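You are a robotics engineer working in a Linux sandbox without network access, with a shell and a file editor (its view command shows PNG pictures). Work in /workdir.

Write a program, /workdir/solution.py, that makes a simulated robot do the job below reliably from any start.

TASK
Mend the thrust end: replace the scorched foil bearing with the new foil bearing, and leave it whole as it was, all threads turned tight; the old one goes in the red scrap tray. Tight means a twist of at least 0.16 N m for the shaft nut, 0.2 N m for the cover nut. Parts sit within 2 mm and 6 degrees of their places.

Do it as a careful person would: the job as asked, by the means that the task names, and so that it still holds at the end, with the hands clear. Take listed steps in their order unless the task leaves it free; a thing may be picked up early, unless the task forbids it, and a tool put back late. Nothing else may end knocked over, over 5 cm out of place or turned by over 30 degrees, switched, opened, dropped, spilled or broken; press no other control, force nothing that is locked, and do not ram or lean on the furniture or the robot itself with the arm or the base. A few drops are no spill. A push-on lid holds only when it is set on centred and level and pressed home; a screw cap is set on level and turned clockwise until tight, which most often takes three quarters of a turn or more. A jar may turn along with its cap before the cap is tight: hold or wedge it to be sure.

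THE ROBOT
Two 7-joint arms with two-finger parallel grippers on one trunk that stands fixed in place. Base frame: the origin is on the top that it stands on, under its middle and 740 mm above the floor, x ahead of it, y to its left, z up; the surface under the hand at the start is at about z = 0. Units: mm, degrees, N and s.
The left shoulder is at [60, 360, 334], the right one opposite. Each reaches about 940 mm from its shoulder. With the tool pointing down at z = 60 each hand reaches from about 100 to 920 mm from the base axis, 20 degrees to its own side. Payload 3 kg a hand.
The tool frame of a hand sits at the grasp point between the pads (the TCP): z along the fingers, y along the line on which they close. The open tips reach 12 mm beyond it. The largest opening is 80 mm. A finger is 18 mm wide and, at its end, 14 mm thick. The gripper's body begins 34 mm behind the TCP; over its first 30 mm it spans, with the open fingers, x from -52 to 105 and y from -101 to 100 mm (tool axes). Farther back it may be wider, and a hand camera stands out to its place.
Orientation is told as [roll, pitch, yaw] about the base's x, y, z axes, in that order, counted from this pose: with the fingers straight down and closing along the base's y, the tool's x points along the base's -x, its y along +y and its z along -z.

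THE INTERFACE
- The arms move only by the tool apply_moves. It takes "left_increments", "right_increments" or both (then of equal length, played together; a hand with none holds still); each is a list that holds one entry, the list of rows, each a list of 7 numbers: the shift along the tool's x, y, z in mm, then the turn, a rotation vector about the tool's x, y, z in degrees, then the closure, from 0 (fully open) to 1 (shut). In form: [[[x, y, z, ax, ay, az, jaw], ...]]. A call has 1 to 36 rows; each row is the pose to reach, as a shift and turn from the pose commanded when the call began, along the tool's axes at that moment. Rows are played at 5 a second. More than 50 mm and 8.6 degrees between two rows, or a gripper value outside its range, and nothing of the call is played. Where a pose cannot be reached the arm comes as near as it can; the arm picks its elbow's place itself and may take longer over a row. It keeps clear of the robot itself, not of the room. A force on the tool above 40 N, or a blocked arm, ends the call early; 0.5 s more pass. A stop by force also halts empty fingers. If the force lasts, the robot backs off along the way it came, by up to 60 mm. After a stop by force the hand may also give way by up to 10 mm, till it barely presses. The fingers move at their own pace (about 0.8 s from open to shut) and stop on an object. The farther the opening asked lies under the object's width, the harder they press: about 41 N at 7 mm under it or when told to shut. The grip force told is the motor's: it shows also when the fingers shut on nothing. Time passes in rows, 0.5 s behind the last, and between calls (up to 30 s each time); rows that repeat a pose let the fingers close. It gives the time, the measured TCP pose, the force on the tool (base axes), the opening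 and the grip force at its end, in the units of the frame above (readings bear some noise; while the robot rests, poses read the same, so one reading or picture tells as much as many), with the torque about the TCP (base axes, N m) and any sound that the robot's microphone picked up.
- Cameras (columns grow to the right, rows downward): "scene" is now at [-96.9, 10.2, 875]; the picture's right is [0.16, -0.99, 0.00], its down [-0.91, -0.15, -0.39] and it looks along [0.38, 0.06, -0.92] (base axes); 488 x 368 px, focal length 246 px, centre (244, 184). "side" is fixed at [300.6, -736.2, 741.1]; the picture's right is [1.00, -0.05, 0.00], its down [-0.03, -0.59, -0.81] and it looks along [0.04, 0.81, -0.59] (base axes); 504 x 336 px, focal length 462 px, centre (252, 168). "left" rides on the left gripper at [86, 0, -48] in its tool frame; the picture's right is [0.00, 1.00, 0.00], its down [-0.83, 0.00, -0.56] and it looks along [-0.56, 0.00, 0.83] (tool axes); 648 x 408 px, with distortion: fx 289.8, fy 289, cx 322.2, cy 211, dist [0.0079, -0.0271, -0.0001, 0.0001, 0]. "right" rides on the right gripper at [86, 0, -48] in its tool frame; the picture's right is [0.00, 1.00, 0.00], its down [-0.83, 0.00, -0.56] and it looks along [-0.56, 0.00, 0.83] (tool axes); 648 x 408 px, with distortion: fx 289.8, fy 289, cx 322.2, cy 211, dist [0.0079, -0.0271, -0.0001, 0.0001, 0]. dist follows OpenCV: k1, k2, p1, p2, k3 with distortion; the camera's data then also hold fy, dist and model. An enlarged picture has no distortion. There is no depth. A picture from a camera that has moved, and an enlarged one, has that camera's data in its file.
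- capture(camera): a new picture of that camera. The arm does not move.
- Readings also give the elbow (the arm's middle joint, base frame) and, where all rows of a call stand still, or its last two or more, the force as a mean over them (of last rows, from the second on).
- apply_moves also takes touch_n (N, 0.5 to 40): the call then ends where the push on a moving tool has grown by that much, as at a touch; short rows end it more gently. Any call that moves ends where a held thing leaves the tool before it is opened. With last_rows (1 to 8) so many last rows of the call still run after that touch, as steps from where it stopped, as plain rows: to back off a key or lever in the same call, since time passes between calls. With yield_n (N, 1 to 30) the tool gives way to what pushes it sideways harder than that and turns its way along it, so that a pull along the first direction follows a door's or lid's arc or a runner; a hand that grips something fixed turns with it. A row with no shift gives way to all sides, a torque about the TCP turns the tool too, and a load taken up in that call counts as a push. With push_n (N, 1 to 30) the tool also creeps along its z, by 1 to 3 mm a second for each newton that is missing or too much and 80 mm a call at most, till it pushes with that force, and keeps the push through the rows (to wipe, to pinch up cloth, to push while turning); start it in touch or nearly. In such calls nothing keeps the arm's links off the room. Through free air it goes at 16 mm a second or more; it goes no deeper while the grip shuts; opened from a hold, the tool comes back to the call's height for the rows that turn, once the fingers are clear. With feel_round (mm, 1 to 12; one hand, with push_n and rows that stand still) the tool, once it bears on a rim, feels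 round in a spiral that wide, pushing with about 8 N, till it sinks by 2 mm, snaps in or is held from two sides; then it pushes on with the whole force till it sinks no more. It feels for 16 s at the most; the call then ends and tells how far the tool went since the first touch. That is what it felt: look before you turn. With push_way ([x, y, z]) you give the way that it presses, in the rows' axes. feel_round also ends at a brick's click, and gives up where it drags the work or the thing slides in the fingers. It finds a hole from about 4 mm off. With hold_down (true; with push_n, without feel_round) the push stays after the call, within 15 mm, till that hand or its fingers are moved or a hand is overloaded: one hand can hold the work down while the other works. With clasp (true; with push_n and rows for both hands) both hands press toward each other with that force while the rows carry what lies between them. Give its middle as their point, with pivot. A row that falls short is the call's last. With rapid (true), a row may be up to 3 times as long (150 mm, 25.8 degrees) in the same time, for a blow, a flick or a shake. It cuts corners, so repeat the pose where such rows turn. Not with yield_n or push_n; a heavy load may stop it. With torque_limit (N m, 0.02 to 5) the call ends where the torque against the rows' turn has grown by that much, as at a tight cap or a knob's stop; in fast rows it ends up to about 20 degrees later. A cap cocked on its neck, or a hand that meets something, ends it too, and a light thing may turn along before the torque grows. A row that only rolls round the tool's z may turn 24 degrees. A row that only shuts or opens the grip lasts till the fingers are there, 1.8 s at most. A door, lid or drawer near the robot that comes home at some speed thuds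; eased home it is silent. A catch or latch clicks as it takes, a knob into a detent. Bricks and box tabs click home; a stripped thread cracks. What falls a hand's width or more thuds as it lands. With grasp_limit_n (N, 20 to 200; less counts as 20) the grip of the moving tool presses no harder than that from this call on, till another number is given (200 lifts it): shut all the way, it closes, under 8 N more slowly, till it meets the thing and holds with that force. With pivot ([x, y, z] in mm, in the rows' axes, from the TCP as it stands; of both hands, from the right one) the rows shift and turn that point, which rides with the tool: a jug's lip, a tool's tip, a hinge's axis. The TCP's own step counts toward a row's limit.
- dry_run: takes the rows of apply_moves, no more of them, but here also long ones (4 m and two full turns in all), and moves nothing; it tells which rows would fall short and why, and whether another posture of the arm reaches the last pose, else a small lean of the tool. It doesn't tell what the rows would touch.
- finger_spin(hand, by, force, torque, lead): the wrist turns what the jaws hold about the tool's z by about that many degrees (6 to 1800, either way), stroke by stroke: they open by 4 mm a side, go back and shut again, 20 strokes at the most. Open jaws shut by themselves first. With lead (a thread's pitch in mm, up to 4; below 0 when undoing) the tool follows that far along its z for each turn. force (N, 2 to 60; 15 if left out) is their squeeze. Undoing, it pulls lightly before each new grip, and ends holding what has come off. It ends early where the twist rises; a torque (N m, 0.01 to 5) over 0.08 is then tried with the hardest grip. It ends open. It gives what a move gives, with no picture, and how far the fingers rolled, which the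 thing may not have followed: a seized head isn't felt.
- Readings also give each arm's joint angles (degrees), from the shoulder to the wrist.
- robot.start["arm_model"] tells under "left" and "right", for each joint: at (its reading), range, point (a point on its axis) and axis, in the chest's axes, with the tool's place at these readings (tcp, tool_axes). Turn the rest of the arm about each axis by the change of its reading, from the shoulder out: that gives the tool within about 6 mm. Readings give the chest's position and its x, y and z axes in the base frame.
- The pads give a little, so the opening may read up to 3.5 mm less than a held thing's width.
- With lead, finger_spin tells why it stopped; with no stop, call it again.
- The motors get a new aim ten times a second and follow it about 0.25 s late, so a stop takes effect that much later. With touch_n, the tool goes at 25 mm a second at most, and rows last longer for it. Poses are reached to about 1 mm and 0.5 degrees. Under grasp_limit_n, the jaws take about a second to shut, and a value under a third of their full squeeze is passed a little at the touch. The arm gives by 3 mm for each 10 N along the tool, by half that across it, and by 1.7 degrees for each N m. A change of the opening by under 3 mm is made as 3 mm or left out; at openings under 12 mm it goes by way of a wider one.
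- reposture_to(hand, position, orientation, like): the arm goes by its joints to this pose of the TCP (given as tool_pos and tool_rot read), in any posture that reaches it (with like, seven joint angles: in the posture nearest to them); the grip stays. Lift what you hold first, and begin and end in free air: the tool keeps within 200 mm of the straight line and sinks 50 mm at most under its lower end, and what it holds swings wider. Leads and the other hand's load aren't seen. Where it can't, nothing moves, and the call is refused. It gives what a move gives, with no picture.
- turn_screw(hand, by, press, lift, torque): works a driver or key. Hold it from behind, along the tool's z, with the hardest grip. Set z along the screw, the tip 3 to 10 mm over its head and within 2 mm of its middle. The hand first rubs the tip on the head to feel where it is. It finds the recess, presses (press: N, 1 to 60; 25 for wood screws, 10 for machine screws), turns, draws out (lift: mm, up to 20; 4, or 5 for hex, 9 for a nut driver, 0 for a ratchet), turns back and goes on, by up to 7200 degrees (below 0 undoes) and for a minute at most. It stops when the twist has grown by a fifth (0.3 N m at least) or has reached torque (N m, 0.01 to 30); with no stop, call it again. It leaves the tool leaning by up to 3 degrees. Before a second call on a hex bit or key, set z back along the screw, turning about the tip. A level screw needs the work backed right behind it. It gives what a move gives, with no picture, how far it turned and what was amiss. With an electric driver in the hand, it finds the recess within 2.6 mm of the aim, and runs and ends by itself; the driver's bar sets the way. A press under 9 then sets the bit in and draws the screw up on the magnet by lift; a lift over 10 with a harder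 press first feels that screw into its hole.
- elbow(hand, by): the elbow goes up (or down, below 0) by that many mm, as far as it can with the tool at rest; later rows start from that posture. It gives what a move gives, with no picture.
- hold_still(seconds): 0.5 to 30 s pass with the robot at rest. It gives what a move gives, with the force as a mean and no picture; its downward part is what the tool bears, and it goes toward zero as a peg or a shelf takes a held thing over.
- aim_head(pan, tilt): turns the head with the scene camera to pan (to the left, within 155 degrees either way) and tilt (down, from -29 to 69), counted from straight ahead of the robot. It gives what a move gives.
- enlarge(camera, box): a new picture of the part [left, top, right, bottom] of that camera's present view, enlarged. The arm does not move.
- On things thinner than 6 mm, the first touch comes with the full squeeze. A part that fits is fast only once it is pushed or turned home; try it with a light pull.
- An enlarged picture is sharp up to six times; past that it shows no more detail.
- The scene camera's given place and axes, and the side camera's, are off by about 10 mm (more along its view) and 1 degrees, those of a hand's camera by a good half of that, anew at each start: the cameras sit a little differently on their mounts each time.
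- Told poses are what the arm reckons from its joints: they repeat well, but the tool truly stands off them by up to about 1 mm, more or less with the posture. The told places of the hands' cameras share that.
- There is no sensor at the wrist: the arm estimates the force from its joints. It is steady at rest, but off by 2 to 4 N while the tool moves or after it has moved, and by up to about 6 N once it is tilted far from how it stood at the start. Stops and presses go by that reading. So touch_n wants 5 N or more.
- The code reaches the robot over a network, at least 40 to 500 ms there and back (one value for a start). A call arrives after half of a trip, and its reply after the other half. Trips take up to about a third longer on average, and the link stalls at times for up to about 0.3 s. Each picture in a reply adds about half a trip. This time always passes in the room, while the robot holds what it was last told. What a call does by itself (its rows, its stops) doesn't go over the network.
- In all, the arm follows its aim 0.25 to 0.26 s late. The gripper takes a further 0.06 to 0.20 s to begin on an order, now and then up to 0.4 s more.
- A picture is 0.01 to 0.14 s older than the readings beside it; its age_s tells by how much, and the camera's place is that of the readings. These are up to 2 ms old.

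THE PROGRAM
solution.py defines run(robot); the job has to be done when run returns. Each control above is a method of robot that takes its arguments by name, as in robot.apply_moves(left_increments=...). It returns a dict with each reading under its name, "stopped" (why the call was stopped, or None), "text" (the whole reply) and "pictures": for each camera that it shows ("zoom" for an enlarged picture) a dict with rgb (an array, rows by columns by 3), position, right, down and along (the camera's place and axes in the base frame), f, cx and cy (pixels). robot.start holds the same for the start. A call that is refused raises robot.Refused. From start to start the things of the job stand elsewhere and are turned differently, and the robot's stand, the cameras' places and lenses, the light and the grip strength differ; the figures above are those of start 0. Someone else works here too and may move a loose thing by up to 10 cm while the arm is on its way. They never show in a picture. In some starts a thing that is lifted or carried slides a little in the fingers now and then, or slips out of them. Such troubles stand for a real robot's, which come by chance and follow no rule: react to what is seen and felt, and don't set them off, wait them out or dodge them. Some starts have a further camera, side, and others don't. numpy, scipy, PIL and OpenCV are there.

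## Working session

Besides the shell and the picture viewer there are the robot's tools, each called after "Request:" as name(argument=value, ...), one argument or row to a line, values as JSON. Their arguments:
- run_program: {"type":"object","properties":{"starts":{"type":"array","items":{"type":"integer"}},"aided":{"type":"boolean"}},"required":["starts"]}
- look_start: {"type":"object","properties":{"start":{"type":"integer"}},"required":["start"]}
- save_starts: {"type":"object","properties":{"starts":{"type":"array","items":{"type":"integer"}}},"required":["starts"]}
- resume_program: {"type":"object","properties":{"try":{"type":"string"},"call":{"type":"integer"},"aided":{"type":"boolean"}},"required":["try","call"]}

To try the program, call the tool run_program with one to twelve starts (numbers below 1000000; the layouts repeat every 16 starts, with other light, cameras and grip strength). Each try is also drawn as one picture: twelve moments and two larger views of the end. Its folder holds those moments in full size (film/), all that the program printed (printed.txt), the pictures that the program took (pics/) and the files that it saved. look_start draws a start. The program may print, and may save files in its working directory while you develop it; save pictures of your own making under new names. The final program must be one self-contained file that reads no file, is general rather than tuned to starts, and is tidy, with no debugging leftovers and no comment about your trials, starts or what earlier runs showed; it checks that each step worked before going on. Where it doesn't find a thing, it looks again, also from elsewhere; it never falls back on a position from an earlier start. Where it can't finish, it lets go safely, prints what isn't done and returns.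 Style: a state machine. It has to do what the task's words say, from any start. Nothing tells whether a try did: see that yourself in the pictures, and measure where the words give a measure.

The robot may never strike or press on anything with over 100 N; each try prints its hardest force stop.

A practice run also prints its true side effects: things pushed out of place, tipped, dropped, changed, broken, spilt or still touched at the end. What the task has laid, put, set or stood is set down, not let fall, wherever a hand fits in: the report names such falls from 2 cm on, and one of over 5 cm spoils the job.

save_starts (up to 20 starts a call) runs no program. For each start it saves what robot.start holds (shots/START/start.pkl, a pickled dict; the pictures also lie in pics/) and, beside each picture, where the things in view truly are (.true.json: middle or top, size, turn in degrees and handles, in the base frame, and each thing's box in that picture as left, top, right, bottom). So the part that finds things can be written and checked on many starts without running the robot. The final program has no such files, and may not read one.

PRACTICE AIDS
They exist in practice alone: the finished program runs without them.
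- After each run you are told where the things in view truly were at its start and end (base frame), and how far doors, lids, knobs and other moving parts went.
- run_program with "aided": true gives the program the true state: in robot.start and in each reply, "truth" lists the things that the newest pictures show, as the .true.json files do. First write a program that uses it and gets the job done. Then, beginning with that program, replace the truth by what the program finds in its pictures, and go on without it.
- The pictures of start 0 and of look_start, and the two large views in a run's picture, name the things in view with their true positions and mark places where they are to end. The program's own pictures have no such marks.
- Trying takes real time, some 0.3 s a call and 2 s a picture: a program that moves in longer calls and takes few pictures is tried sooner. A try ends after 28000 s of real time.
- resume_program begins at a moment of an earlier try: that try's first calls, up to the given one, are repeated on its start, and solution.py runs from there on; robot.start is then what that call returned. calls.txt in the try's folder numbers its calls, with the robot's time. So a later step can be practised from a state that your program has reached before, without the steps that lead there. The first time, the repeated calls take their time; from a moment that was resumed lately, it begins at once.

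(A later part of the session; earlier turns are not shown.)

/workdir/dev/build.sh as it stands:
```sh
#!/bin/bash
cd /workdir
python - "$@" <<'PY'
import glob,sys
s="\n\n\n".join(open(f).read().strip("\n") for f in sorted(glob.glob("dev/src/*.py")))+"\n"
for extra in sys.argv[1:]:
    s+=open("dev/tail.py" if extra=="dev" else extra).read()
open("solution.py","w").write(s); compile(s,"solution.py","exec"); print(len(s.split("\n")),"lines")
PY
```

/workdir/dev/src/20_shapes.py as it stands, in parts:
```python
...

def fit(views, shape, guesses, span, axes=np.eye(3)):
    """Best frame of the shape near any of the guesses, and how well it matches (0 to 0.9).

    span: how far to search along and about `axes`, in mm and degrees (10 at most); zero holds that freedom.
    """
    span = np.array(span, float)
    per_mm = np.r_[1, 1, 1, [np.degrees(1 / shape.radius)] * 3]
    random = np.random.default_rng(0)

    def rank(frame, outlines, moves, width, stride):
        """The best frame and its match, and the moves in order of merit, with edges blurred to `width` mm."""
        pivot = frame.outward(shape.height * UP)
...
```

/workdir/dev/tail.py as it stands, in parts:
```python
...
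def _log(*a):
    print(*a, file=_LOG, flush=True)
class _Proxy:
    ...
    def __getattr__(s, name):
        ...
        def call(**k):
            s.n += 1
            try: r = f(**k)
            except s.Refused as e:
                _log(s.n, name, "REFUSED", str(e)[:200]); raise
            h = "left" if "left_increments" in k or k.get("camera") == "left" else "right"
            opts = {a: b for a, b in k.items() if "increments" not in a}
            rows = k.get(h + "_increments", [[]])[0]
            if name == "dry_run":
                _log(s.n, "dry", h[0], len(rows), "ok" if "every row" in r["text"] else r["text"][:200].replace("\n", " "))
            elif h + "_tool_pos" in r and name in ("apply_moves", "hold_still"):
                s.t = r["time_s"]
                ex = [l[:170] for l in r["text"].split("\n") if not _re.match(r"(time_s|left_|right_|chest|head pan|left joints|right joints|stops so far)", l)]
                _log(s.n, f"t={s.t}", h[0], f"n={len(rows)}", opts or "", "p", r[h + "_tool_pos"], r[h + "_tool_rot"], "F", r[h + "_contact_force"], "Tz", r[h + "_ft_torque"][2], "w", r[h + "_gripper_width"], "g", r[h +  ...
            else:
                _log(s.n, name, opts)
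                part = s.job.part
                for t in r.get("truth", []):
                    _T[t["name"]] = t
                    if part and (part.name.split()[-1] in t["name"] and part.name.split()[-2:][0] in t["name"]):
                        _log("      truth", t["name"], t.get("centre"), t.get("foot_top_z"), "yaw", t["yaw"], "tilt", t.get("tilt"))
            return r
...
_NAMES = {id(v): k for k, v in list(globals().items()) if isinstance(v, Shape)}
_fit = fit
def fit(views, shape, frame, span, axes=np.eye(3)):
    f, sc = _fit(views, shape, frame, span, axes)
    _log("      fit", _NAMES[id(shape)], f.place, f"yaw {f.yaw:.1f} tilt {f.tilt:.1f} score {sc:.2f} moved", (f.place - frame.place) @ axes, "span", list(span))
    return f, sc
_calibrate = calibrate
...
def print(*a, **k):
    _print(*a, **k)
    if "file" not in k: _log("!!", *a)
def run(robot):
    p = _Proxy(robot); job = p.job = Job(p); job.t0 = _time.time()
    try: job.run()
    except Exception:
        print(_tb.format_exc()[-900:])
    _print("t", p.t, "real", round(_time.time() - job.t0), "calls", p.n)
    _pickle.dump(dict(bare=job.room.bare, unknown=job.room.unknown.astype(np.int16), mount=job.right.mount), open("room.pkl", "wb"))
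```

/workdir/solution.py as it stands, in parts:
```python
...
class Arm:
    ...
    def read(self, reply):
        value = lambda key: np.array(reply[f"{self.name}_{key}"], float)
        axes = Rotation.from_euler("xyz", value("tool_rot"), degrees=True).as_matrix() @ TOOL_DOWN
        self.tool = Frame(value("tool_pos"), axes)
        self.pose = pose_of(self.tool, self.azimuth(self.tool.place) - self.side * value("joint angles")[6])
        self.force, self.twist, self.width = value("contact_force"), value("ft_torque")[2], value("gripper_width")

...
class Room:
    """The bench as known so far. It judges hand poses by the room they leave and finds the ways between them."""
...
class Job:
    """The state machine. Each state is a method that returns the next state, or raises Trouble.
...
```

```bash
cd /workdir; sed -n 1,330p dev/src/60_job.py
```

```text
# ------------------------------------------------------------------ the job

SURVEY_POSES = [pose_at((420, -300, 420), 0), pose_at((420, -300, 420), 100), pose_at((560, -40, 400), 180),
                pose_at((420, 60, 420), 190), pose_at((380, 200, 420), -45)]
FURTHER_POSES = [pose_at((380, 200, 400), 120), pose_at((330, -60, 400), 160),
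                 pose_at((580, -150, 400), 60), pose_at((400, -520, 400), -90)]
WAIST = 5.0                 # how far beyond the grasp point a part's gripped band lies
STUD_SIDESTEP = 40.0        # yaw from the line of the studs at which the hand passes between them
MOST_STROKES = 24
MOST_TROUBLES = 5           # for one step on one part
MOST_STEPS = 150


class State(Enum):
    SURVEY = auto()
    CALIBRATE = auto()
    MAP = auto()
    PLAN = auto()
    UNSCREW = auto()
    LIFT_OFF = auto()
    STOW = auto()
    SCRAP = auto()
    FETCH = auto()
    SEAT = auto()
    TIGHTEN = auto()
    SEARCH = auto()
    INSPECT = auto()
    RECOVER = auto()
    GIVE_UP = auto()
    RETIRE = auto()
    DONE = auto()


class Job:
    """The state machine. Each state is a method that returns the next state, or raises Trouble.

    The right arm does the work; the left one only fetches or scraps where the right one can't reach.
    """

    def __init__(self, robot):
        self.robot = robot
        self.right, self.left = self.arms = Arm(robot, "right"), Arm(robot, "left")
        nut_grips, bearing_grips = [Grip(14.5, 25, 34)], [Grip(30.5, 49, 62)]
        self.nuts = [Part(f"{side} cover nut", COVER_NUT, (x, 0, FLANGE_TOP), STUD_TOP, nut_grips, twist=0.2)
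                     for side, x in (("right", STUD_OFFSET), ("left", -STUD_OFFSET))]
        self.cover = Part("cover", COVER, (0, 0, HOUSING_TOP), 97, [Grip(73, 25.5, 42), Grip(77, 25.5, 42)])
        self.shaft_nut = Part("shaft nut", SHAFT_NUT, (0, 0, 104), SHAFT_TOP, nut_grips, twist=0.16)
        self.runner = Part("runner", RUNNER, (0, 0, 84), SHAFT_TOP, [Grip(20.5, 23.5, 40), Grip(8, 53, 66)])
        self.old = Part("scorched bearing", OLD_BEARING, (0, 0, 54), SHAFT_TOP, bearing_grips)
        self.new = Part("new bearing", NEW_BEARING, (0, 0, 54), SHAFT_TOP, bearing_grips, status=LOST)
        self.strip_order = [*self.nuts, self.cover, self.shaft_nut, self.runner, self.old]
        self.build_order = [self.new, self.runner, self.shaft_nut, self.cover, *self.nuts]
        self.room = Room(self.arms, robot.start["pictures"]["scene"]["position"], [*self.strip_order, self.new])
        self.arm, self.scrapper, self.part = self.right, self.right, None
        self.views, self.outlooks = [], SURVEY_POSES + FURTHER_POSES
        self.cover_places = []
        self.troubles, self.resume = Counter(), State.SURVEY

    def run(self):
        state = State.SURVEY
        for _ in range(MOST_STEPS):
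            if state is State.DONE:
                return
            state = self.step(state)
        self.step(self.step(State.GIVE_UP))

    def step(self, state):
        try:
            return getattr(self, state.name.lower())()
        except (Trouble, self.robot.Refused) as trouble:
            print(f"{state.name.lower()}{f' ({self.part.name})' if self.part else ''}: {trouble}")
            if state in (State.GIVE_UP, State.RETIRE):
                return State.RETIRE if state is State.GIVE_UP else State.DONE
            if state is not State.RECOVER:
                self.resume = state if state in (State.SURVEY, State.CALIBRATE, State.MAP) else State.PLAN
            self.troubles[state, self.part] += 1
            return State.RECOVER if self.troubles[state, self.part] < MOST_TROUBLES else State.GIVE_UP

    # ---- states: finding things

    def survey(self):
        self.use(self.right)
        self.look_round(len(SURVEY_POSES))
        self.cover_places = spot(self.views, COVER, HOUSING_TOP)
        if not self.cover_places:
            raise Trouble("the thrust end is not in sight")
        return State.CALIBRATE

    def calibrate(self):
        if not self.cover_places:
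            return State.SURVEY
        arm, place = self.arm, self.cover_places.pop(0)
        self.room.survey(self.views)
        self.travel(pose_at(place + 220 * UP, arm.middle_yaw(place)))
        frame, score = fit([arm.look(place + 60 * UP, 110)], COVER, COVER.postures(place, [0]), [28, 28, 0, 0, 0, 10])
        if score < FAIR_MATCH:
            raise Trouble("what was spotted is not the cover")
        fixture = frame.turned(180 * (frame.yaw > 0)) @ Frame(-self.cover.seat)
        features = [(part.shape, Frame(part.seat)) for part in (self.cover, *self.nuts)]
        self.room.fixture = self.calibrate_on(fixture, features, 135, 85)
        for part in self.strip_order:
            part.frame = self.seat_of(part)
        self.views = [view.remounted(arm.mount) for view in self.views]
        return State.MAP

    def map(self):
        if self.troubles[State.MAP, None]:
            self.look_round(2)
        self.room.tray = tray_in(self.views)
        if self.room.tray is None:
            raise Trouble("the red scrap tray is not in sight")
        for place in spot(self.views, NEW_BEARING):
            nearest = sorted(self.views, key=lambda view: (not view.shows(place, 20), view.pixel_size(place)))[:2]
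            frame, score = fit(nearest, NEW_BEARING, [Frame(place)], [10, 10, 0, 0, 0, 0])
            if score > FAIR_MATCH:
                self.new.frame, self.new.status = frame, LOOSE
                self.room.survey(self.views)
                return State.PLAN
        raise Trouble("the new bearing is not in sight")

    def search(self):
        part, arm = self.part, self.use(self.right)
        arm.set_opening(part.grip.opening)
        place, seat = part.frame.place * [1, 1, 0], self.seat_of(part)
        frame, score = self.look_at_post(part) if gap(place, seat.place) < 40 else (None, 0)
        near = [pose_at(place + 280 * UP + 60 * direction(yaw + 180), yaw)
                for yaw in arm.middle_yaw(place) + np.array([0.0, 120, -120])]
        for pose in near * (score < SURE_MATCH) + self.outlooks * (score < GOOD_MATCH):
            if self.try_travel(pose) and self.pick_out(part, arm.look()):
                return State.PLAN
        if score < GOOD_MATCH:
            raise Trouble("it is nowhere to be seen")
        self.note_on_post(part, frame.place if gap(frame.place, seat.place) > 2 else seat.place, frame.place[2])
        return State.PLAN

    def plan(self):
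        stripping = self.old.status in ON_POST
        for self.part in self.room.parts:
            if self.part.status == LOST:
                return State.SEARCH
            if self.part.status == HELD:
                if self.part.askew:
                    return State.STOW
                if self.part is self.old:
                    return State.SCRAP
                return State.STOW if stripping or self.arm is self.left else State.SEAT
        if stripping:
            for self.part in self.strip_order:
                if self.part.status in ON_POST:
                    return State.UNSCREW if self.part.twist else State.LIFT_OFF
                if gap(self.part.frame.place, self.room.fixture.place) < HOUSING_RADIUS + 10:
                    return State.FETCH
        for self.part in (self.old, *self.build_order):
            if self.part.status == LOOSE:
                return State.FETCH
            if self.part.status == PERCHED:
                return State.TIGHTEN if self.part.twist else State.LIFT_OFF
        return State.INSPECT

    # ---- states: taking apart

    def unscrew(self):
        nut, arm = self.part, self.use(self.right)
        first, last = self.straddle(nut, 1)
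        lead, rise = (last - first) / 360 * THREAD_PITCH, np.inf
        for _ in range(MOST_STROKES):
            foot = nut.frame.place[2]
            arm.roll(0, last, arm.aim[2] + lead)
            if not arm.holds(nut):
                raise Trouble(f"the fingers shut to {arm.width:.0f} mm")
            if (foot + lead > nut.rest - 0.6 or rise < 0.3 * lead) and self.pulls_free(nut):
                self.draw_off(nut, Frame((*nut.frame.place[:2], arm.pose[2] - nut.grip.height)))
                return State.PLAN
            arm.roll(nut.grip.opening, first, foot + lead + nut.grip.height)
            rise = self.see_on_post(nut, foot + lead, 3) - foot
        raise Trouble("it does not come off")

    def lift_off(self):
        part, arm = self.part, self.use(self.right)
        place = part.frame.outward(part.grip.height * UP)
        poses = np.array([pose_at(place, yaw) for yaw in self.yaws_on_post(part)])
        pose = self.room.choose(arm, poses, 0, part.grip.opening, FIXTURE_TOP)
        if pose is None:
            raise Trouble("the hand can't get at it")
        arm.set_opening(part.grip.opening)
        self.travel(at_height(pose, max(pose[2] + 25, SHAFT_TOP + 22)))
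        self.see_on_post(part, part.frame.place[2], 3)
        self.shut_on(part, at_height(pose, part.frame.place[2] + part.grip.height))
        self.draw_off(part, part.frame)
        return State.PLAN

    def stow(self):
        """Put the held part on a free place, as near to upright as the hand can turn it."""
        part, arm = self.part, self.arm
        shared = self.arms if arm is self.left or part is self.old else [arm]
        for tries, place in zip(range(16), self.room.free_spots(part, shared)):
            poses, tilts = self.layings(part, place, PITCHES if part.askew else [0])
            costs = np.where(tilts < tilts.min() + 5 + 2 * tries, 3 * tilts, np.inf)
            pose = self.room.choose(arm, poses, costs, part.grip.opening, tries=4)
            if pose is not None:
                self.travel(at_height(pose, pose[2] + 60))
                if self.room.is_bare(arm.look(), place, part):
                    self.lower_and_let_go(part, pose, part.grip.opening)
                    return State.PLAN
        raise Trouble("there is no free place for it")

    def scrap(self):
        part, room = self.part, self.room
        pose = self.tray_pose(part)
        if pose is not None:
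            self.travel(at_height(pose, pose[2] + 100))
            room.tray = self.find_tray()
            if gap(room.tray.place, self.arm.aim) > 45 or self.arm.aim[2] > pose[2] + 110:
                return State.SCRAP
            pose = self.tray_pose(part)
        if pose is None:
            self.scrapper = self.left if self.arm is self.right else self.right
            return State.STOW
        self.lower_and_let_go(part, pose, part.grip.width + 8)
        return State.PLAN

    # ---- states: building up

    def fetch(self):
        part, shape = self.part, self.part.shape
        first = self.scrapper if part is self.old else self.right
        for arm in (first, self.left if first is self.right else self.right):
            self.use(arm).set_opening(part.grip.opening)
            pose = self.grasp_pose(part)
            if pose is not None:
                break
        else:
            raise Trouble("neither hand can get at it")
        if not arm.calibrated:
            part.frame = self.calibrate_on(part.frame, [(shape, Frame((0, 0, 0)))], shape.height, 70)
            return State.FETCH
        planned = part.frame
        for height, span in ((90, 14), (25, 4)):
            self.travel(at_height(pose, pose[2] + height))
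            if not self.see_loose(part, span):
                return State.PLAN
            if gap(part.frame.place, planned.place) > 8:
                return State.FETCH
            poses, _ = self.graspings(part, PITCHES)
            pose = poses[abs(poses[:, 3:] - pose[3:]).sum(1).argmin()]
        arm.move(at_height(pose, arm.aim[2]))
        self.shut_on(part, pose)
        self.take_up(part, part.frame)
        arm.slide_to(arm.aim[2] + 15, 5)
        return State.PLAN

    def seat(self):
        part, arm = self.part, self.arm
        yaws = self.yaws_on_post(part)
        pose = self.room.choose(arm, self.seatings(part, yaws), 0, part.grip.opening, FIXTURE_TOP)
        if pose is None:
            raise Trouble("the hand can't bring it to its post")
        self.travel(at_height(pose, pose[2] + max(part.entry, SHAFT_TOP) - part.rest + 16))
        if not self.check_grip(part) and not self.troubles[State.SEAT, part]:
            raise Trouble("it does not sit straight in the fingers")
        poses = self.seatings(part, yaws)
        pose = poses[abs(poses[:, 3] - arm.aim[3]).argmin()]
        arm.move(at_height(pose, arm.aim[2]), at_height(pose, pose[2] + part.entry - part.rest + 5))
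        if (abs(arm.pose - arm.aim) > PLAY).any() or gap(arm.aim, pose) > 0.3:
            arm.move(at_height(pose, arm.aim[2]))
        self.push_home(part)
        arm.load = None
        self.note_on_post(part, self.seat_of(part).place, part.rest)
        arm.set_opening(part.grip.opening)
        if not part.twist:
            arm.slide_to(arm.aim[2] + 25, 8)
        if self.see_on_post(part, part.rest + 2, 6) > part.rest + 2.5:
            raise Trouble(f"it stands {part.frame.place[2] - part.rest:.1f} mm too high")
        return State.PLAN

    def tighten(self):
        nut, arm = self.part, self.use(self.right)
        first, last = self.straddle(nut, -1)
        lead, stalls = (first - last) / 360 * THREAD_PITCH, 0
        for _ in range(MOST_STROKES):
            foot = nut.frame.place[2]
            press = 2.0 if foot > nut.rest - 1.5 else 0.0
            arm.roll(0, last, arm.aim[2] - lead - press)
            twist = arm.twist
            if not arm.holds(nut):
                raise Trouble(f"the fingers shut to {arm.width:.0f} mm")
            arm.roll(nut.grip.opening, first, max(foot - lead, nut.seat[2]) + nut.grip.height)
            twist -= arm.twist
            stalls = stalls + 1 if foot - self.see_on_post(nut, foot - lead, 3) < 0.5 * lead else 0
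            if stalls and nut.frame.place[2] < nut.seat[2] + 1.5 and (twist > nut.twist or stalls > 2):
                nut.status = HOME
                return State.PLAN
            if stalls > 3:
                print(f"the {nut.name} does not go down its thread")
                self.troubles[State.TIGHTEN, nut] += 1
                return State.UNSCREW if self.troubles[State.TIGHTEN, nut] < MOST_TROUBLES else State.GIVE_UP
        raise Trouble("it does not get tight")

    def inspect(self):
        arm, place = self.use(self.right), self.room.fixture.place
        self.part = None
        self.travel(pose_at(place + 240 * UP, self.room.fixture.yaw + 90))
        view = arm.look(place + 130 * UP, 80)
        for part in (self.cover, *self.nuts):
            frame, score = fit([view], part.shape, [self.seat_of(part)], [0, 1.2, 5, 0, 0, 0], arm.tool.axes)
            if score < FAIR_MATCH or abs(frame.place[2] - part.seat[2]) > 2:
                self.part = part
                raise Trouble("it is not seen in its seat")
        return State.RETIRE

    # ---- states: trouble and ending

    def recover(self):
        arm, part = self.arm, self.part
        arm.read(self.robot.hold_still(seconds=0.5))
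        if arm.load is not None and arm.holds(arm.load):
            arm.load.askew = True
        elif part is not None:
            if arm.load is not None:
                part.frame, arm.load = Frame(arm.tool.place, part.frame.axes), None
            part.status = LOST
            arm.set_opening(min(max(part.grip.opening, arm.width + 6), WIDEST))
        self.rise()
        return self.resume

    def give_up(self):
        if self.arm.load is not None and self.arm.holds(self.arm.load):
            self.part = self.arm.load
            self.stow()
        return State.RETIRE
```

```bash
cd /workdir; sed -n 330,640p dev/src/60_job.py
```

```text
        return State.RETIRE

    def retire(self):
        undone = [f"the {part.name} is {part.status}" for part in self.build_order if part.status != HOME]
        if self.old.status != SCRAPPED:
            undone.insert(0, f"the {self.old.name} is {self.old.status}")
        print("Not done: " + "; ".join(undone) + "." if undone else "The bearing is replaced and all threads are tight.")
        arm = self.arm
        if arm.load is not None and arm.holds(arm.load):
            arm.feel_down(arm.load.grip.height - 5, 2.5)
        arm.load = None
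        arm.set_opening(min(max(arm.opening, arm.width + 8), WIDEST))
        self.rise(60)
        return State.DONE

    # ---- getting about

    def use(self, arm):
        """Make this the working arm, with the other one parked out of its way."""
        other = self.left if arm is self.right else self.right
        if not other.parked:
            self.arm = other
            self.travel(other.rest)
        self.arm, arm.parked, other.parked = arm, False, True
        return arm

    def travel(self, pose):
        self.arm.move(*self.room.route(self.arm, pose))

    def try_travel(self, pose):
        """Go to a pose, or higher where it is not clear. False if it is out of reach."""
        pose = at_height(pose, max(pose[2], self.room.clear_heights(self.arm, pose[None])[0]))
        reached = self.arm.reaches(self.room.route(self.arm, pose))
        if reached:
            self.travel(pose)
        return reached

    def rise(self, more=0.0):
        arm = self.arm
        arm.slide_to(max(self.room.clear_heights(arm, arm.aim[None])[0] + more, arm.aim[2] + 1), 12)

    def seat_of(self, part):
        return self.room.fixture @ Frame(part.seat)

    def yaws_on_post(self, part):
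        """The yaws at which a part is brought to its post or taken from it."""
        middle = self.arm.middle_yaw(self.seat_of(part).place)
        if part.twist:
            return middle + np.arange(ROLL_RANGE, 0, -30)
        sidesteps = [0] if part is self.cover else [-STUD_SIDESTEP, STUD_SIDESTEP]
        yaws = self.room.fixture.yaw + lattice(180.0 * np.arange(-2, 4), sidesteps).sum(1)
        return yaws[abs(yaws - middle) < ROLL_RANGE]

    def seatings(self, part, yaws):
        """Tool poses that bring the held part to rest on its post, at each of the yaws."""
        rest = Frame((*self.seat_of(part).place[:2], part.rest))
        return np.array([pose_of(rest.turned(yaw) @ part.in_hand.inverse(), yaw) for yaw in yaws])

    def layings(self, part, place, pitches):
        """Tool poses that lay the held part on a place, and how far from upright it then is."""
        poses = self.arm.stances(place, pitches)
        axes = tool_axes(poses)
        poses[:, :2] -= (axes @ part.in_hand.outward(part.shape.middle))[:, :2]
        poses[:, 2] -= (np.vstack([part.in_hand.outward(part.shape.points), FINGERTIPS]) @ axes[:, 2].T).min(0)
        return poses, slant(axes @ part.in_hand.axes[:, 2])

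    def graspings(self, part, pitches):
        """Tool poses at which the fingers close across a loose part, and how far they are from its own stance."""
        axis = part.frame.axes[:, 2]
        poses = self.arm.stances(part.frame.outward((part.grip.height - WAIST) * UP), pitches, heading(axis))
        axes = tool_axes(poses)
        poses[:, :3] -= WAIST * axes[:, :, 2]
        poses[:, 2] = np.maximum(poses[:, 2], part.cloud[:, 2].min() + 1.2 - (FINGERTIPS @ axes[:, 2].T).min(0))
        along, across = (slant(way * axes[:, :, k] @ part.frame.axes) for k, way in ((2, -1), (1, 1)))
        costs = 2 * along + np.where(abs(across - 90) < 21, 4 * abs(across - 90), np.inf)
        if not part.shape.is_round:
            costs += abs((poses[:, 3] - part.frame.yaw + 90) % 180 - 90) * (part.frame.tilt < 6)
        return poses, costs

    def tray_pose(self, part):
        """The best way to stand the held part in the tray: upright in its middle, else aside or leaning."""
        tray = self.room.tray
        places = tray.outward(lattice([-25, 0, 25], [-22, 0, 22], [TRAY_FLOOR]))
        poses, tilts = map(np.concatenate, zip(*(self.layings(part, place, [-20, -10, 0, 10, 20]) for place in places)))
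        return self.room.choose(self.arm, poses, gap(poses, tray.place) + tilts, part.grip.width + 8, tries=80)

    def grasp_pose(self, part):
        """The best way to take a loose part: from straight above if it is upright, else with the hand pitched."""
        for pitches in [[0]] * (part.frame.tilt < 6) + [PITCHES]:
            poses, costs = self.graspings(part, pitches)
            pose = self.room.choose(self.arm, poses, costs, part.grip.opening, part.cloud[:, 2].min(), part, 40)
            if pose is not None:
                return pose
        return None

    # ---- looking

    def look_round(self, count):
        """Add wide views from the next outlooks."""
        for pose in self.outlooks[:count]:
            if self.try_travel(pose):
                self.views.append(self.arm.look())
        self.outlooks = self.outlooks[count:] + self.outlooks[:count]

    def calibrate_on(self, anchor, features, top, radius):
        """Calibrate the hand's camera on things that stand round `anchor`; returns where that truly is."""
        arm, views = self.arm, []
        middle, target = arm.middle_yaw(anchor.place), anchor.outward(top * UP)
        for yaw, aside, height in ((130, 0, 120), (60, 45, 75), (0, 0, 135), (-60, -45, 75), (-130, 0, 100), (-20, 25, 60)):
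            if self.try_travel(pose_at(target + aside * direction(anchor.yaw) + height * UP, middle + yaw)):
                views.append(arm.look(target, radius))
        mount, anchor, miss = calibrate(views, anchor, features, arm.mount)
        if miss > 0.4:
            raise Trouble("the views from the hand do not agree")
        arm.mount, arm.calibrated = mount, True
        return anchor

    def find_tray(self):
        """Look for the tray from here, then from the outlooks."""
        view = self.arm.look()
        for _ in self.outlooks:
            tray = tray_in([view])
            if tray is not None:
                return tray
            self.look_round(1)
            view = self.views[-1]
        raise Trouble("the red scrap tray is not in sight")

    def look_at_post(self, part):
        """Look from two sides for a lost part anywhere on its post; returns the best frame and its match."""
        arm, seat, views = self.arm, self.seat_of(part), []
        reach = (part.entry - part.seat[2]) / 2 + 2
        guess = seat @ Frame((reach - 2) * UP)
        for aside in (-70, 70):
            self.travel(pose_at((*seat.place[:2], 205), arm.middle_yaw(seat.place) + aside))
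            views.append(arm.look(guess.outward(part.shape.height * UP), part.shape.radius + reach))
        frame, score = fit(views, part.shape, [guess], [8, 8, reach, 0, 0, 0])
        return best_of([(frame, score), fit(views, part.shape, [frame], [4, 4, 4, 10, 10, 0])])

    def see_on_post(self, part, foot, reach):
        """Measure and return the height of a part's foot on its post, which is within `reach` of `foot`."""
        guess = Frame((*part.frame.place[:2], foot), part.frame.axes)
        view = self.arm.look(guess.outward(part.shape.height * UP), part.shape.radius + reach + 4)
        frame, score = fit([view], part.shape, [guess], [0, 1.2, reach, 0, 0, 0], self.arm.tool.axes)
        if score < FAIR_MATCH:
            raise Trouble("it is not seen on its post")
        self.note_on_post(part, guess.place, frame.place[2])
        return frame.place[2]

    def note_on_post(self, part, place, foot):
        part.frame = Frame((*place[:2], foot), self.room.fixture.axes)
        seated = np.linalg.norm(part.frame.place - self.seat_of(part).place) < 1.7
        part.status = HOME if seated and not part.twist else PERCHED

    def see_loose(self, part, span):
        """Look for a loose part within `span` of its place. True if it is there; else it is lost."""
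        shape = part.shape
        view = self.arm.look(part.frame.outward(shape.middle), shape.radius + span + 12)
        spin = 0 if shape.is_round and not 6 < part.frame.tilt < 174 else min(span, 10)
        frame, score = fit([view], shape, [part.frame], [span, span, 0, 0, 0, spin])
        if score < FAIR_MATCH:
            print(f"the {part.name} is not where it was")
            part.status = LOST
        else:
            self.note_loose(part, frame)
        return part.status != LOST

    def note_loose(self, part, frame):
        scrapped = part is self.old and self.room.in_tray(frame.outward(part.shape.middle), 10)
        part.frame, part.status = frame, SCRAPPED if scrapped else LOOSE

    def pick_out(self, part, view):
        """Look closely at what a wide view hints at, in all the ways a lost part may lie. True if it is found."""
        arm, shape, sightings = self.arm, part.shape, []
        span = max(14, 0.45 * shape.radius)
        for place in self.room.hints(view, part):
            close = arm.look(place + shape.middle, shape.radius + span + 8)
            frame, score = fit([close], shape, shape.postures(place, shape.tilts), [span, span, 0, 0, 0, 10])
            sightings.append(((close, at_height(frame.outward(shape.middle), place[2])), score))
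            if score > SURE_MATCH:
                break
        if not sightings or best_of(sightings)[1] < FAIR_MATCH:
            return False
        (close, place), _ = best_of(sightings)
        views, aside = [close], -100 * np.sign(arm.aim[3] - arm.middle_yaw(place) + 0.1)
        if self.try_travel(pose_at(place + (shape.height + 110) * UP, arm.aim[3] + aside)):
            views.append(arm.look(place + shape.middle, shape.radius + span + 8))
        frame, score = fit(views, shape, shape.postures(place, shape.tilts), [8, 8, 0, 0, 0, 10])
        if score < SURE_MATCH and len(views) > 1:
            propped, rival = fit(views, shape, shape.postures(place + 4 * UP, range(10, 180, 20)), [12, 12, 8, 10, 10, 10])
            frame, score = best_of([(frame, score), (propped, rival - 0.04)])
        if score > GOOD_MATCH:
            self.note_loose(part, frame)
        return score > GOOD_MATCH

    def check_grip(self, part):
        """See how far the held part has slid or turned in the fingers. False if it is not seen straight in them."""
        arm, shape = self.arm, part.shape
        guess = arm.tool @ part.in_hand
        view = arm.look(guess.outward(shape.height * UP), shape.radius + 10)
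        yaws, spin = ([0], 0) if shape.is_round else (range(-80, 100, 20), 10)
        frame, score = fit([view], shape, [guess.turned(yaw) for yaw in yaws], [0, 0.5, 9, 0, 0, spin], arm.tool.axes)
        if score > FAIR_MATCH:
            seen = arm.tool.inverse() @ frame
            part.in_hand = Frame(seen.place * UP, seen.axes)
        return score > FAIR_MATCH

    # ---- handling

    def shut_on(self, part, pose):
        """Go down round the part from right above it, and grip it."""
        arm = self.arm
        if arm.feel_down(pose[2], 2.5):
            raise Trouble("the fingers met something on the way down")
        arm.set_opening(0)
        if not arm.holds(part):
            raise Trouble(f"the fingers shut to {arm.width:.0f} mm")

    def take_up(self, part, frame):
        """Note that the gripped part, last seen at `frame`, goes with the hand from now on."""
        arm = self.arm
        part.in_hand, part.askew = arm.tool.inverse() @ frame, max(frame.tilt, np.hypot(*arm.aim[4:])) > 6
        if not part.askew:
            yaw = 0 if part.shape.is_round else (frame.yaw - arm.pose[3] + 90) % 180 - 90
            part.in_hand = Frame(part.in_hand.place * UP, TOOL_DOWN).turned(yaw)
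        part.status, arm.load = HELD, part

    def draw_off(self, part, frame):
        """Pull a gripped part up its post until it is clear."""
        arm = self.arm
        self.take_up(part, frame)
        top = arm.aim[2] + max(part.entry, SHAFT_TOP) - frame.place[2] + 8
        if part is self.old:
            arm.slide_to(arm.aim[2] + 20)
        arm.slide_to(top, 5)
        if not arm.holds(part):
            raise Trouble("it stayed behind")

    def straddle(self, nut, sense):
        """Put the open fingers round a nut; returns the yaws between which to turn it (1: off, -1: on)."""
        arm, place = self.arm, nut.frame.outward(nut.grip.height * UP)
        middle = arm.middle_yaw(place)
        if gap(arm.aim, place) > 3 or arm.aim[2] > place[2] + 8:
            arm.set_opening(nut.grip.opening)
            self.travel(pose_at(place + 25 * UP, middle - 0.6 * sense * ROLL_RANGE))
            self.see_on_post(nut, nut.frame.place[2], 4)
            place = nut.frame.outward(nut.grip.height * UP)
            arm.move(pose_at(place + 23 * UP, arm.aim[3]))
            if arm.feel_down(place[2], 2.5):
                raise Trouble("the fingers met something on the way down")
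        else:
            arm.move(pose_at(place, arm.aim[3]))
        ends = []
        for way in (-sense, sense):
            yaws = (middle + way * angle for angle in np.arange(ROLL_RANGE, 0, -30))
            ends.append(next((yaw for yaw in yaws if arm.reaches([pose_at(place, yaw)])), middle))
        if ends[0] == ends[1]:
            raise Trouble("the wrist can't turn there")
        arm.roll(nut.grip.opening, ends[0], place[2])
        return ends

    def pulls_free(self, nut):
        """Try the gripped nut with a light pull."""
        arm = self.arm
        z, force = arm.aim[2], arm.force[2]
        arm.slide_to(z + 4.5)
        if force - arm.force[2] < 6.5 and arm.pose[2] > z + 2 and arm.holds(nut):
            return True
        arm.slide_to(z)
        return False

    def push_home(self, part):
        """Lower the held part on its post until it bears on its seat, easing it on where it catches."""
        arm, near = self.arm, 2.0 if part.twist else 1.2

        def proud():
            return (arm.tool @ part.in_hand).place[2] - part.rest

        for push, may_twist in ((14, True), (12, False), (26, True), (18, False), (0, False)):
            if not arm.feel_down(arm.aim[2] - proud() - 7):
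                raise Trouble("it met nothing on its post")
            if proud() > near:
                self.check_grip(part)
            if proud() < near:
                return
            if may_twist and part.shape.is_round and not part.twist:
                arm.play([arm.aim + [0, 0, 0, yaw, 0, 0] for yaw in (8, 0, -8, 0) * 4], push_n=push)
            elif push:
                arm.play([arm.aim] * 2, push_n=min(push, 12) if part.twist else push, feel_round=3)
        raise Trouble(f"it catches {proud():.0f} mm above its seat")

    def lower_and_let_go(self, part, pose, opening):
        """Set the held part down at a pose, feeling for the last of the way, and see where it stays."""
        arm = self.arm
        self.travel(at_height(pose, pose[2] + 14))
        if not arm.feel_down(pose[2] - 12):
            raise Trouble("it met nothing to stand on")
        frame = arm.tool @ part.in_hand
        place = at_height(frame.place, TRAY_FLOOR * self.room.in_tray(frame.place))
        arm.load, part.status, part.frame = None, LOST, Frame(place).turned(frame.yaw)
        arm.set_opening(opening)
        arm.slide_to(arm.aim[2] + 50, 15)
        if not part.askew:
            self.see_loose(part, 10)


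def run(robot):
    Job(robot).run()
```

```bash
cd /workdir; cat dev/ed.py dev/base.py dev/sumup.py dev/lg.sh dev/tight.py dev/pic.py; ls runs | tail -12; ls runs/020_start1 | head
```

```text
def sub(f,old,new,count=1):
    p='/workdir/dev/src/'+f; s=open(p).read(); assert s.count(old)>=1,(f,old); assert count!=1 or s.count(old)==1,('ambiguous',old); open(p,'w').write(s.replace(old,new))
def between(f,a,b,new):
    p='/workdir/dev/src/'+f; s=open(p).read(); i=s.index(a); j=s.index(b,i+1); open(p,'w').write(s[:i]+new+s[j:])
J='60_job.py';R='50_room.py';A='40_arm.py';S='20_shapes.py';B='30_bench.py';V='10_view.py'
import pickle, json, glob, sys, time, os
import numpy as np
np.set_printoptions(precision=2,suppress=True,linewidth=170)
for _f in sorted(glob.glob('/workdir/dev/src/*.py')): exec(compile(open(_f).read(),_f,'exec'))
def loadpic(path):
    d=json.load(open(path+'.json')); d['rgb']=cv2.imread(path+'.png')[:,:,::-1].copy(); return d
def toolof(pic):
    A=np.column_stack([pic[k] for k in('right','down','along')]); M=np.array([[0,1,0],[-.8264,0,-.5632],[-.5632,0,.8264]]).T
    R=Rotation.from_matrix(A@M.T).as_matrix(); return Frame(np.array(pic['position'])-R@[86,0,-48],R)
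def draw(view,items,scale=1):
    im=cv2.resize(view.rgb[:,:,::-1].copy(),None,fx=scale,fy=scale)
    for shape,fr in items:
        for p in view.project(shape.outline(fr,view)[0]): cv2.circle(im,tuple(int(c) for c in np.round(((p+.5)*scale-.5)*16)),14,(255,0,255),-1,cv2.LINE_AA,4)
    return im
def sheet(ims,cols,name='a.png',W=None):
    W=W or 1920//cols; H=int(W*411/648); o=[]
    for i in ims:
        k=min(W/i.shape[1],H/i.shape[0]); i=cv2.resize(i,None,fx=k,fy=k,interpolation=cv2.INTER_AREA); b=np.zeros((H,W,3),np.uint8); b[:i.shape[0],:i.shape[1]]=i[:H,:W]; o.append(b)
    while len(o)%cols: o.append(np.zeros_like(o[0]))
    cv2.imwrite('/workdir/pics/'+name,np.vstack([np.hstack(o[r:r+cols]) for r in range(0,len(o),cols)]))
sys.path.insert(0,'/workdir/dev'); from pic import files
import ast,re
def runviews(run,calls,cal=True):
    d=glob.glob(f'/workdir/runs/{run}*')[0]; m=files(run)
    mount=pickle.load(open(d+'/room.pkl','rb'))['mount'] if cal else NO_MOUNT
    out=[]
    st=pickle.load(open(f'/workdir/shots/{int(run.split("start")[1])%32}/start.pkl','rb'))
    t0=Frame(st['right_tool_pos'],Rotation.from_euler('xyz',st['right_tool_rot'],degrees=True).as_matrix()@TOOL_DOWN)
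    for c in calls:
        p=loadpic(m[c][:-4]); out.append(View(p,mount,View(p).camera@(View(st['pictures']['right']).camera.inverse()@t0),34))
    return out
def truth0(run):
    d=glob.glob(f'/workdir/runs/{run}*')[0]
    return {t['name']:t for t in (ast.literal_eval(l[3:]) for l in open(d+'/log.txt') if l.startswith('T0'))}
import sys,glob,re
for d in sorted(glob.glob(f'/workdir/runs/{sys.argv[1]}_start*'),key=lambda x:int(x.split('start')[1])):
    L=open(d+'/log.txt').read().split('\n'); n=0; out=[]
    for i,l in enumerate(L):
        m=re.match(r'(\d+) ',l)
        if m: n=int(m[1])
        if l.startswith('!!') and 'replaced' not in l:
            t=re.sub(r'the (right|left) arm stopped short: stopped in row \d+ \(\w+ hand\): ','',l[3:]); t=re.sub(r'; the commanded.*|\(the readings.*','',t)
            tr=next((x for x in L[i:i+14] if 'truth' in x),'') if 'left the tool' in t else ''
            out.append(f'[{n}] {t[:110]} {tr.strip()[6:]}')
        if 'heard' in l and 'left the tool' not in l: out.append(f'[{n}] '+re.search(r"heard[^']*",l)[0])
    print(d.split('/')[-1]+f' calls {n}',*out[:int(sys.argv[2]) if len(sys.argv)>2 else 8],sep='\n   ' if out else ' ')
#!/bin/bash
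# usage: lg.sh rundir fromcall tocall
awk -v a=$2 -v b=$3 '/^[0-9]+ /{n=$1} n>=a && n<=b' /workdir/runs/$1*/log.txt | grep -v "^T0\|   err \| dry . [0-9]* ok" | sed -e "s/{'camera': 'right', 'box': .*//" -e 's/, / /g' -e 's/ span .*//' -e 's/stopped in row/row/; s/(right hand): //; s/the force on the tool changed by as much.*/TOUCH/; s/; the commanded pose.*//' -e 's/  */ /g' | cut -c1-${4:-170}
import sys,glob,re
for d in sorted(glob.glob(f'/workdir/runs/{sys.argv[1]}_start*'),key=lambda x:int(x.split('start')[1])):
    T=open(d+'/log.txt').read()
    for blk in T.split('\n== '):
        if blk.startswith('TIGHTEN'):
            z=[float(m) for m in re.findall(r'fit \w+ \[\s*\S+\s+\S+\s+([\d.]+)',blk)]
            tz=re.findall(r'n=1\d .* Tz (\S+) w \S+ g (\S+)',blk); y=re.findall(r'truth (?:cover|shaft) nut \[(\S+), (\S+), (1\d\d)\S+ .* yaw (\S+)',blk)
            print(d.split('_')[-1],blk.split(' t ')[0][8:13],'z',' '.join(f'{v:.1f}' for v in z),'| Tz',' '.join(t for t,g in tz[-6:]),'g',tz[-2][1] if len(tz)>1 else '','yaw',[a[3] for a in y[-4:]])
import sys,glob,re,subprocess,os
def files(run):
    d=glob.glob(f'/workdir/runs/{run}*')[0]
    n=[int(l.split()[0]) for l in open(d+'/log.txt') if re.match(r'\d+ (capture|enlarge)',l)]
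    f=sorted((x for x in glob.glob(d+'/pics/*.png') if not os.path.basename(x).startswith('000')),key=lambda x:int(os.path.basename(x).split('_')[0]))
    return dict(zip(n,f))
if __name__=='__main__':
    out=[]
    for a in sys.argv[1:]:
        if '_' in a: m=files(a)
        else: out.append(m[min(k for k in m if k>=int(a))])
    if os.path.exists('/workdir/pics/a.png'): os.remove('/workdir/pics/a.png')
    subprocess.run(['python','/workdir/dev/mont.py','a.png',str(min(3,len(out))),'480',*out])
018_start29
018_start30
018_start31
019_start0
020_start1
020_start2
020_start3
020_start4
020_start5
020_start6
020_start7
020_start8
calls.txt
film
film.png
log.txt
pics
printed.txt
room.pkl
solution.py
```

```bash
cd /workdir; python - <<'E'
s=open('dev/tail.py').read()
s=s.replace('''def fit(views, shape, frame, span, axes=np.eye(3)):
    f, sc = _fit(views, shape, frame, span, axes)
    _log("      fit", _NAMES[id(shape)], f.place, f"yaw {f.yaw:.1f} tilt {f.tilt:.1f} score {sc:.2f} moved", (f.place - frame.place) @ axes, "span", list(span))
''','''def fit(views, shape, guesses, span, axes=np.eye(3)):
    t = _time.process_time(); f, sc = _fit(views, shape, guesses, span, axes)
    _log("      fit", _NAMES[id(shape)], f.place, f"yaw {f.yaw:.1f} tilt {f.tilt:.1f} score {sc:.2f} moved", (f.place - guesses[0].place) @ axes, f"g{len(guesses)} {_time.process_time() - t:.1f}s", "span", list(span))
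''')
s=s.replace('''                    _T[t["name"]] = t
''','''                    if t["name"] in _T and not any(k in t["name"] for k in ("nut", "bearing", "runner", "cover")) and t.get("centre") and (np.abs(np.subtract(t["centre"], _T[t["name"]]["centre"])).max() > 1.5):
                        _log("!! MOVED", t["name"], _T[t["name"]]["centre"], t["centre"])
                    _T[t["name"]] = t
''')
s=s.replace('''def run(robot):
    p = _Proxy(robot); job = p.job = Job(p); job.t0 = _time.time()
''','''_hints = Room.hints
def _h(s, *a):
    r = _hints(s, *a); _log("      hints", *r); return r
Room.hints = _h
_HOOKS = []
def run(robot):
    p = _Proxy(robot); job = p.job = Job(p); job.t0 = _time.time()
    for hook in _HOOKS: hook(job, robot)
''')
s=s.replace('''unknown=job.room.unknown.astype(np.int16), mount=job.right.mount)''','''unknown=job.room.unknown.astype(np.int16), mount=job.right.mount, frames={k: (f.place, f.axes) for k, f in dict(fixture=job.room.fixture, tray=job.room.tray, easel=job.room.easel).items() if f})''')
open('dev/tail.py','w').write(s)
E
dev/build.sh dev; grep -n "placings\|set_down\|is_askew\|find_on_post\|showing\|underside\|part\.opening\|part\.width" solution.py; head -3 runs/020_start1/log.txt | cut -c1-400
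cat > dev/lint.py <<'E'
import ast,sys,builtins,re
s=open('/workdir/solution.py').read(); t=ast.parse(s)
defined=set(dir(builtins)); attrs=set(); used=set(); usedattr=set()
for n in ast.walk(t):
    if isinstance(n,(ast.FunctionDef,ast.ClassDef)): defined.add(n.name); attrs.add(n.name)
    elif isinstance(n,ast.Name): (used if isinstance(n.ctx,ast.Load) else defined).add(n.id)
    elif isinstance(n,ast.arg): defined.add(n.arg)
    elif isinstance(n,ast.alias): defined.add((n.asname or n.name).split('.')[0])
    elif isinstance(n,ast.ExceptHandler) and n.name: defined.add(n.name)
    elif isinstance(n,ast.Attribute):
        if isinstance(n.ctx,ast.Store): attrs.add(n.attr)
        elif not (isinstance(n.value,ast.Name) and n.value.id in('np','cv2','Rotation','State')): usedattr.add(n.attr)
print('undefined',used-defined); print('unused',defined-used-set(dir(builtins))-usedattr); print('attrs unknown',sorted(usedattr-attrs)); print('attrs unused',attrs-usedattr-used)
print('long',[i+1 for i,l in enumerate(s.split('\n')) if len(l)>125])
E
dev/build.sh; python dev/lint.py; dev/build.sh dev
```

```text
1601 lines
520:    """The underside of fingers, palm, camera and flange, in tool axes."""
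T0 {'name': 'new foil bearing', 'centre': [155.0, 93.0, 15.0], 'size': [50.0, 50.0, 30.0], 'yaw': -50.0, 'tilt': 0, 'foot_top_z': [0.0, 30.0]}
T0 {'name': 'thrust cover', 'centre': [310.0, 20.0, 110.0], 'size': [132.0, 70.0, 80.0], 'yaw': -90.0, 'tilt': 0, 'foot_top_z': [70.0, 150.0]}
T0 {'name': 'cover nut', 'centre': [310.0, 73.0, 135.0], 'size': [26.0, 26.0, 15.0], 'yaw': -90.0, 'tilt': 0, 'foot_top_z': [128.0, 143.0]}
1527 lines
undefined set()
unused {'tighten', 'inspect', 'LIFT_OFF', 'fetch', 'SURVEY', 'SCRAP', 'scrap', '__matmul__', 'DONE', 'RECOVER', 'MAP', 'RETIRE', 'retire', 'FETCH', 'CALIBRATE', 'STOW', 'unscrew', 'plan', 'PLAN', 'INSPECT', 'lift_off', 'recover', '__init__', 'SEARCH', 'TIGHTEN', 'UNSCREW', '_', 'GIVE_UP', 'give_up', 'SEAT', 'search'}
attrs unknown ['CELL', 'Refused', 'T', 'all', 'any', 'append', 'apply_moves', 'argmax', 'argmin', 'as_matrix', 'as_rotvec', 'astype', 'capture', 'copy', 'default_rng', 'dry_run', 'enlarge', 'get', 'hold_still', 'insert', 'items', 'join', 'lower', 'max', 'mean', 'min', 'multivariate_normal', 'norm', 'pop', 'reshape', 'split', 'start', 'sum', 'tolist', 'transpose', 'x']
attrs unused {'__init__', 'tighten', 'inspect', 'fetch', 'give_up', 'unscrew', '__matmul__', 'scrap', 'retire', 'plan', 'lift_off', 'search', 'recover'}
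long [875]
1601 lines
```

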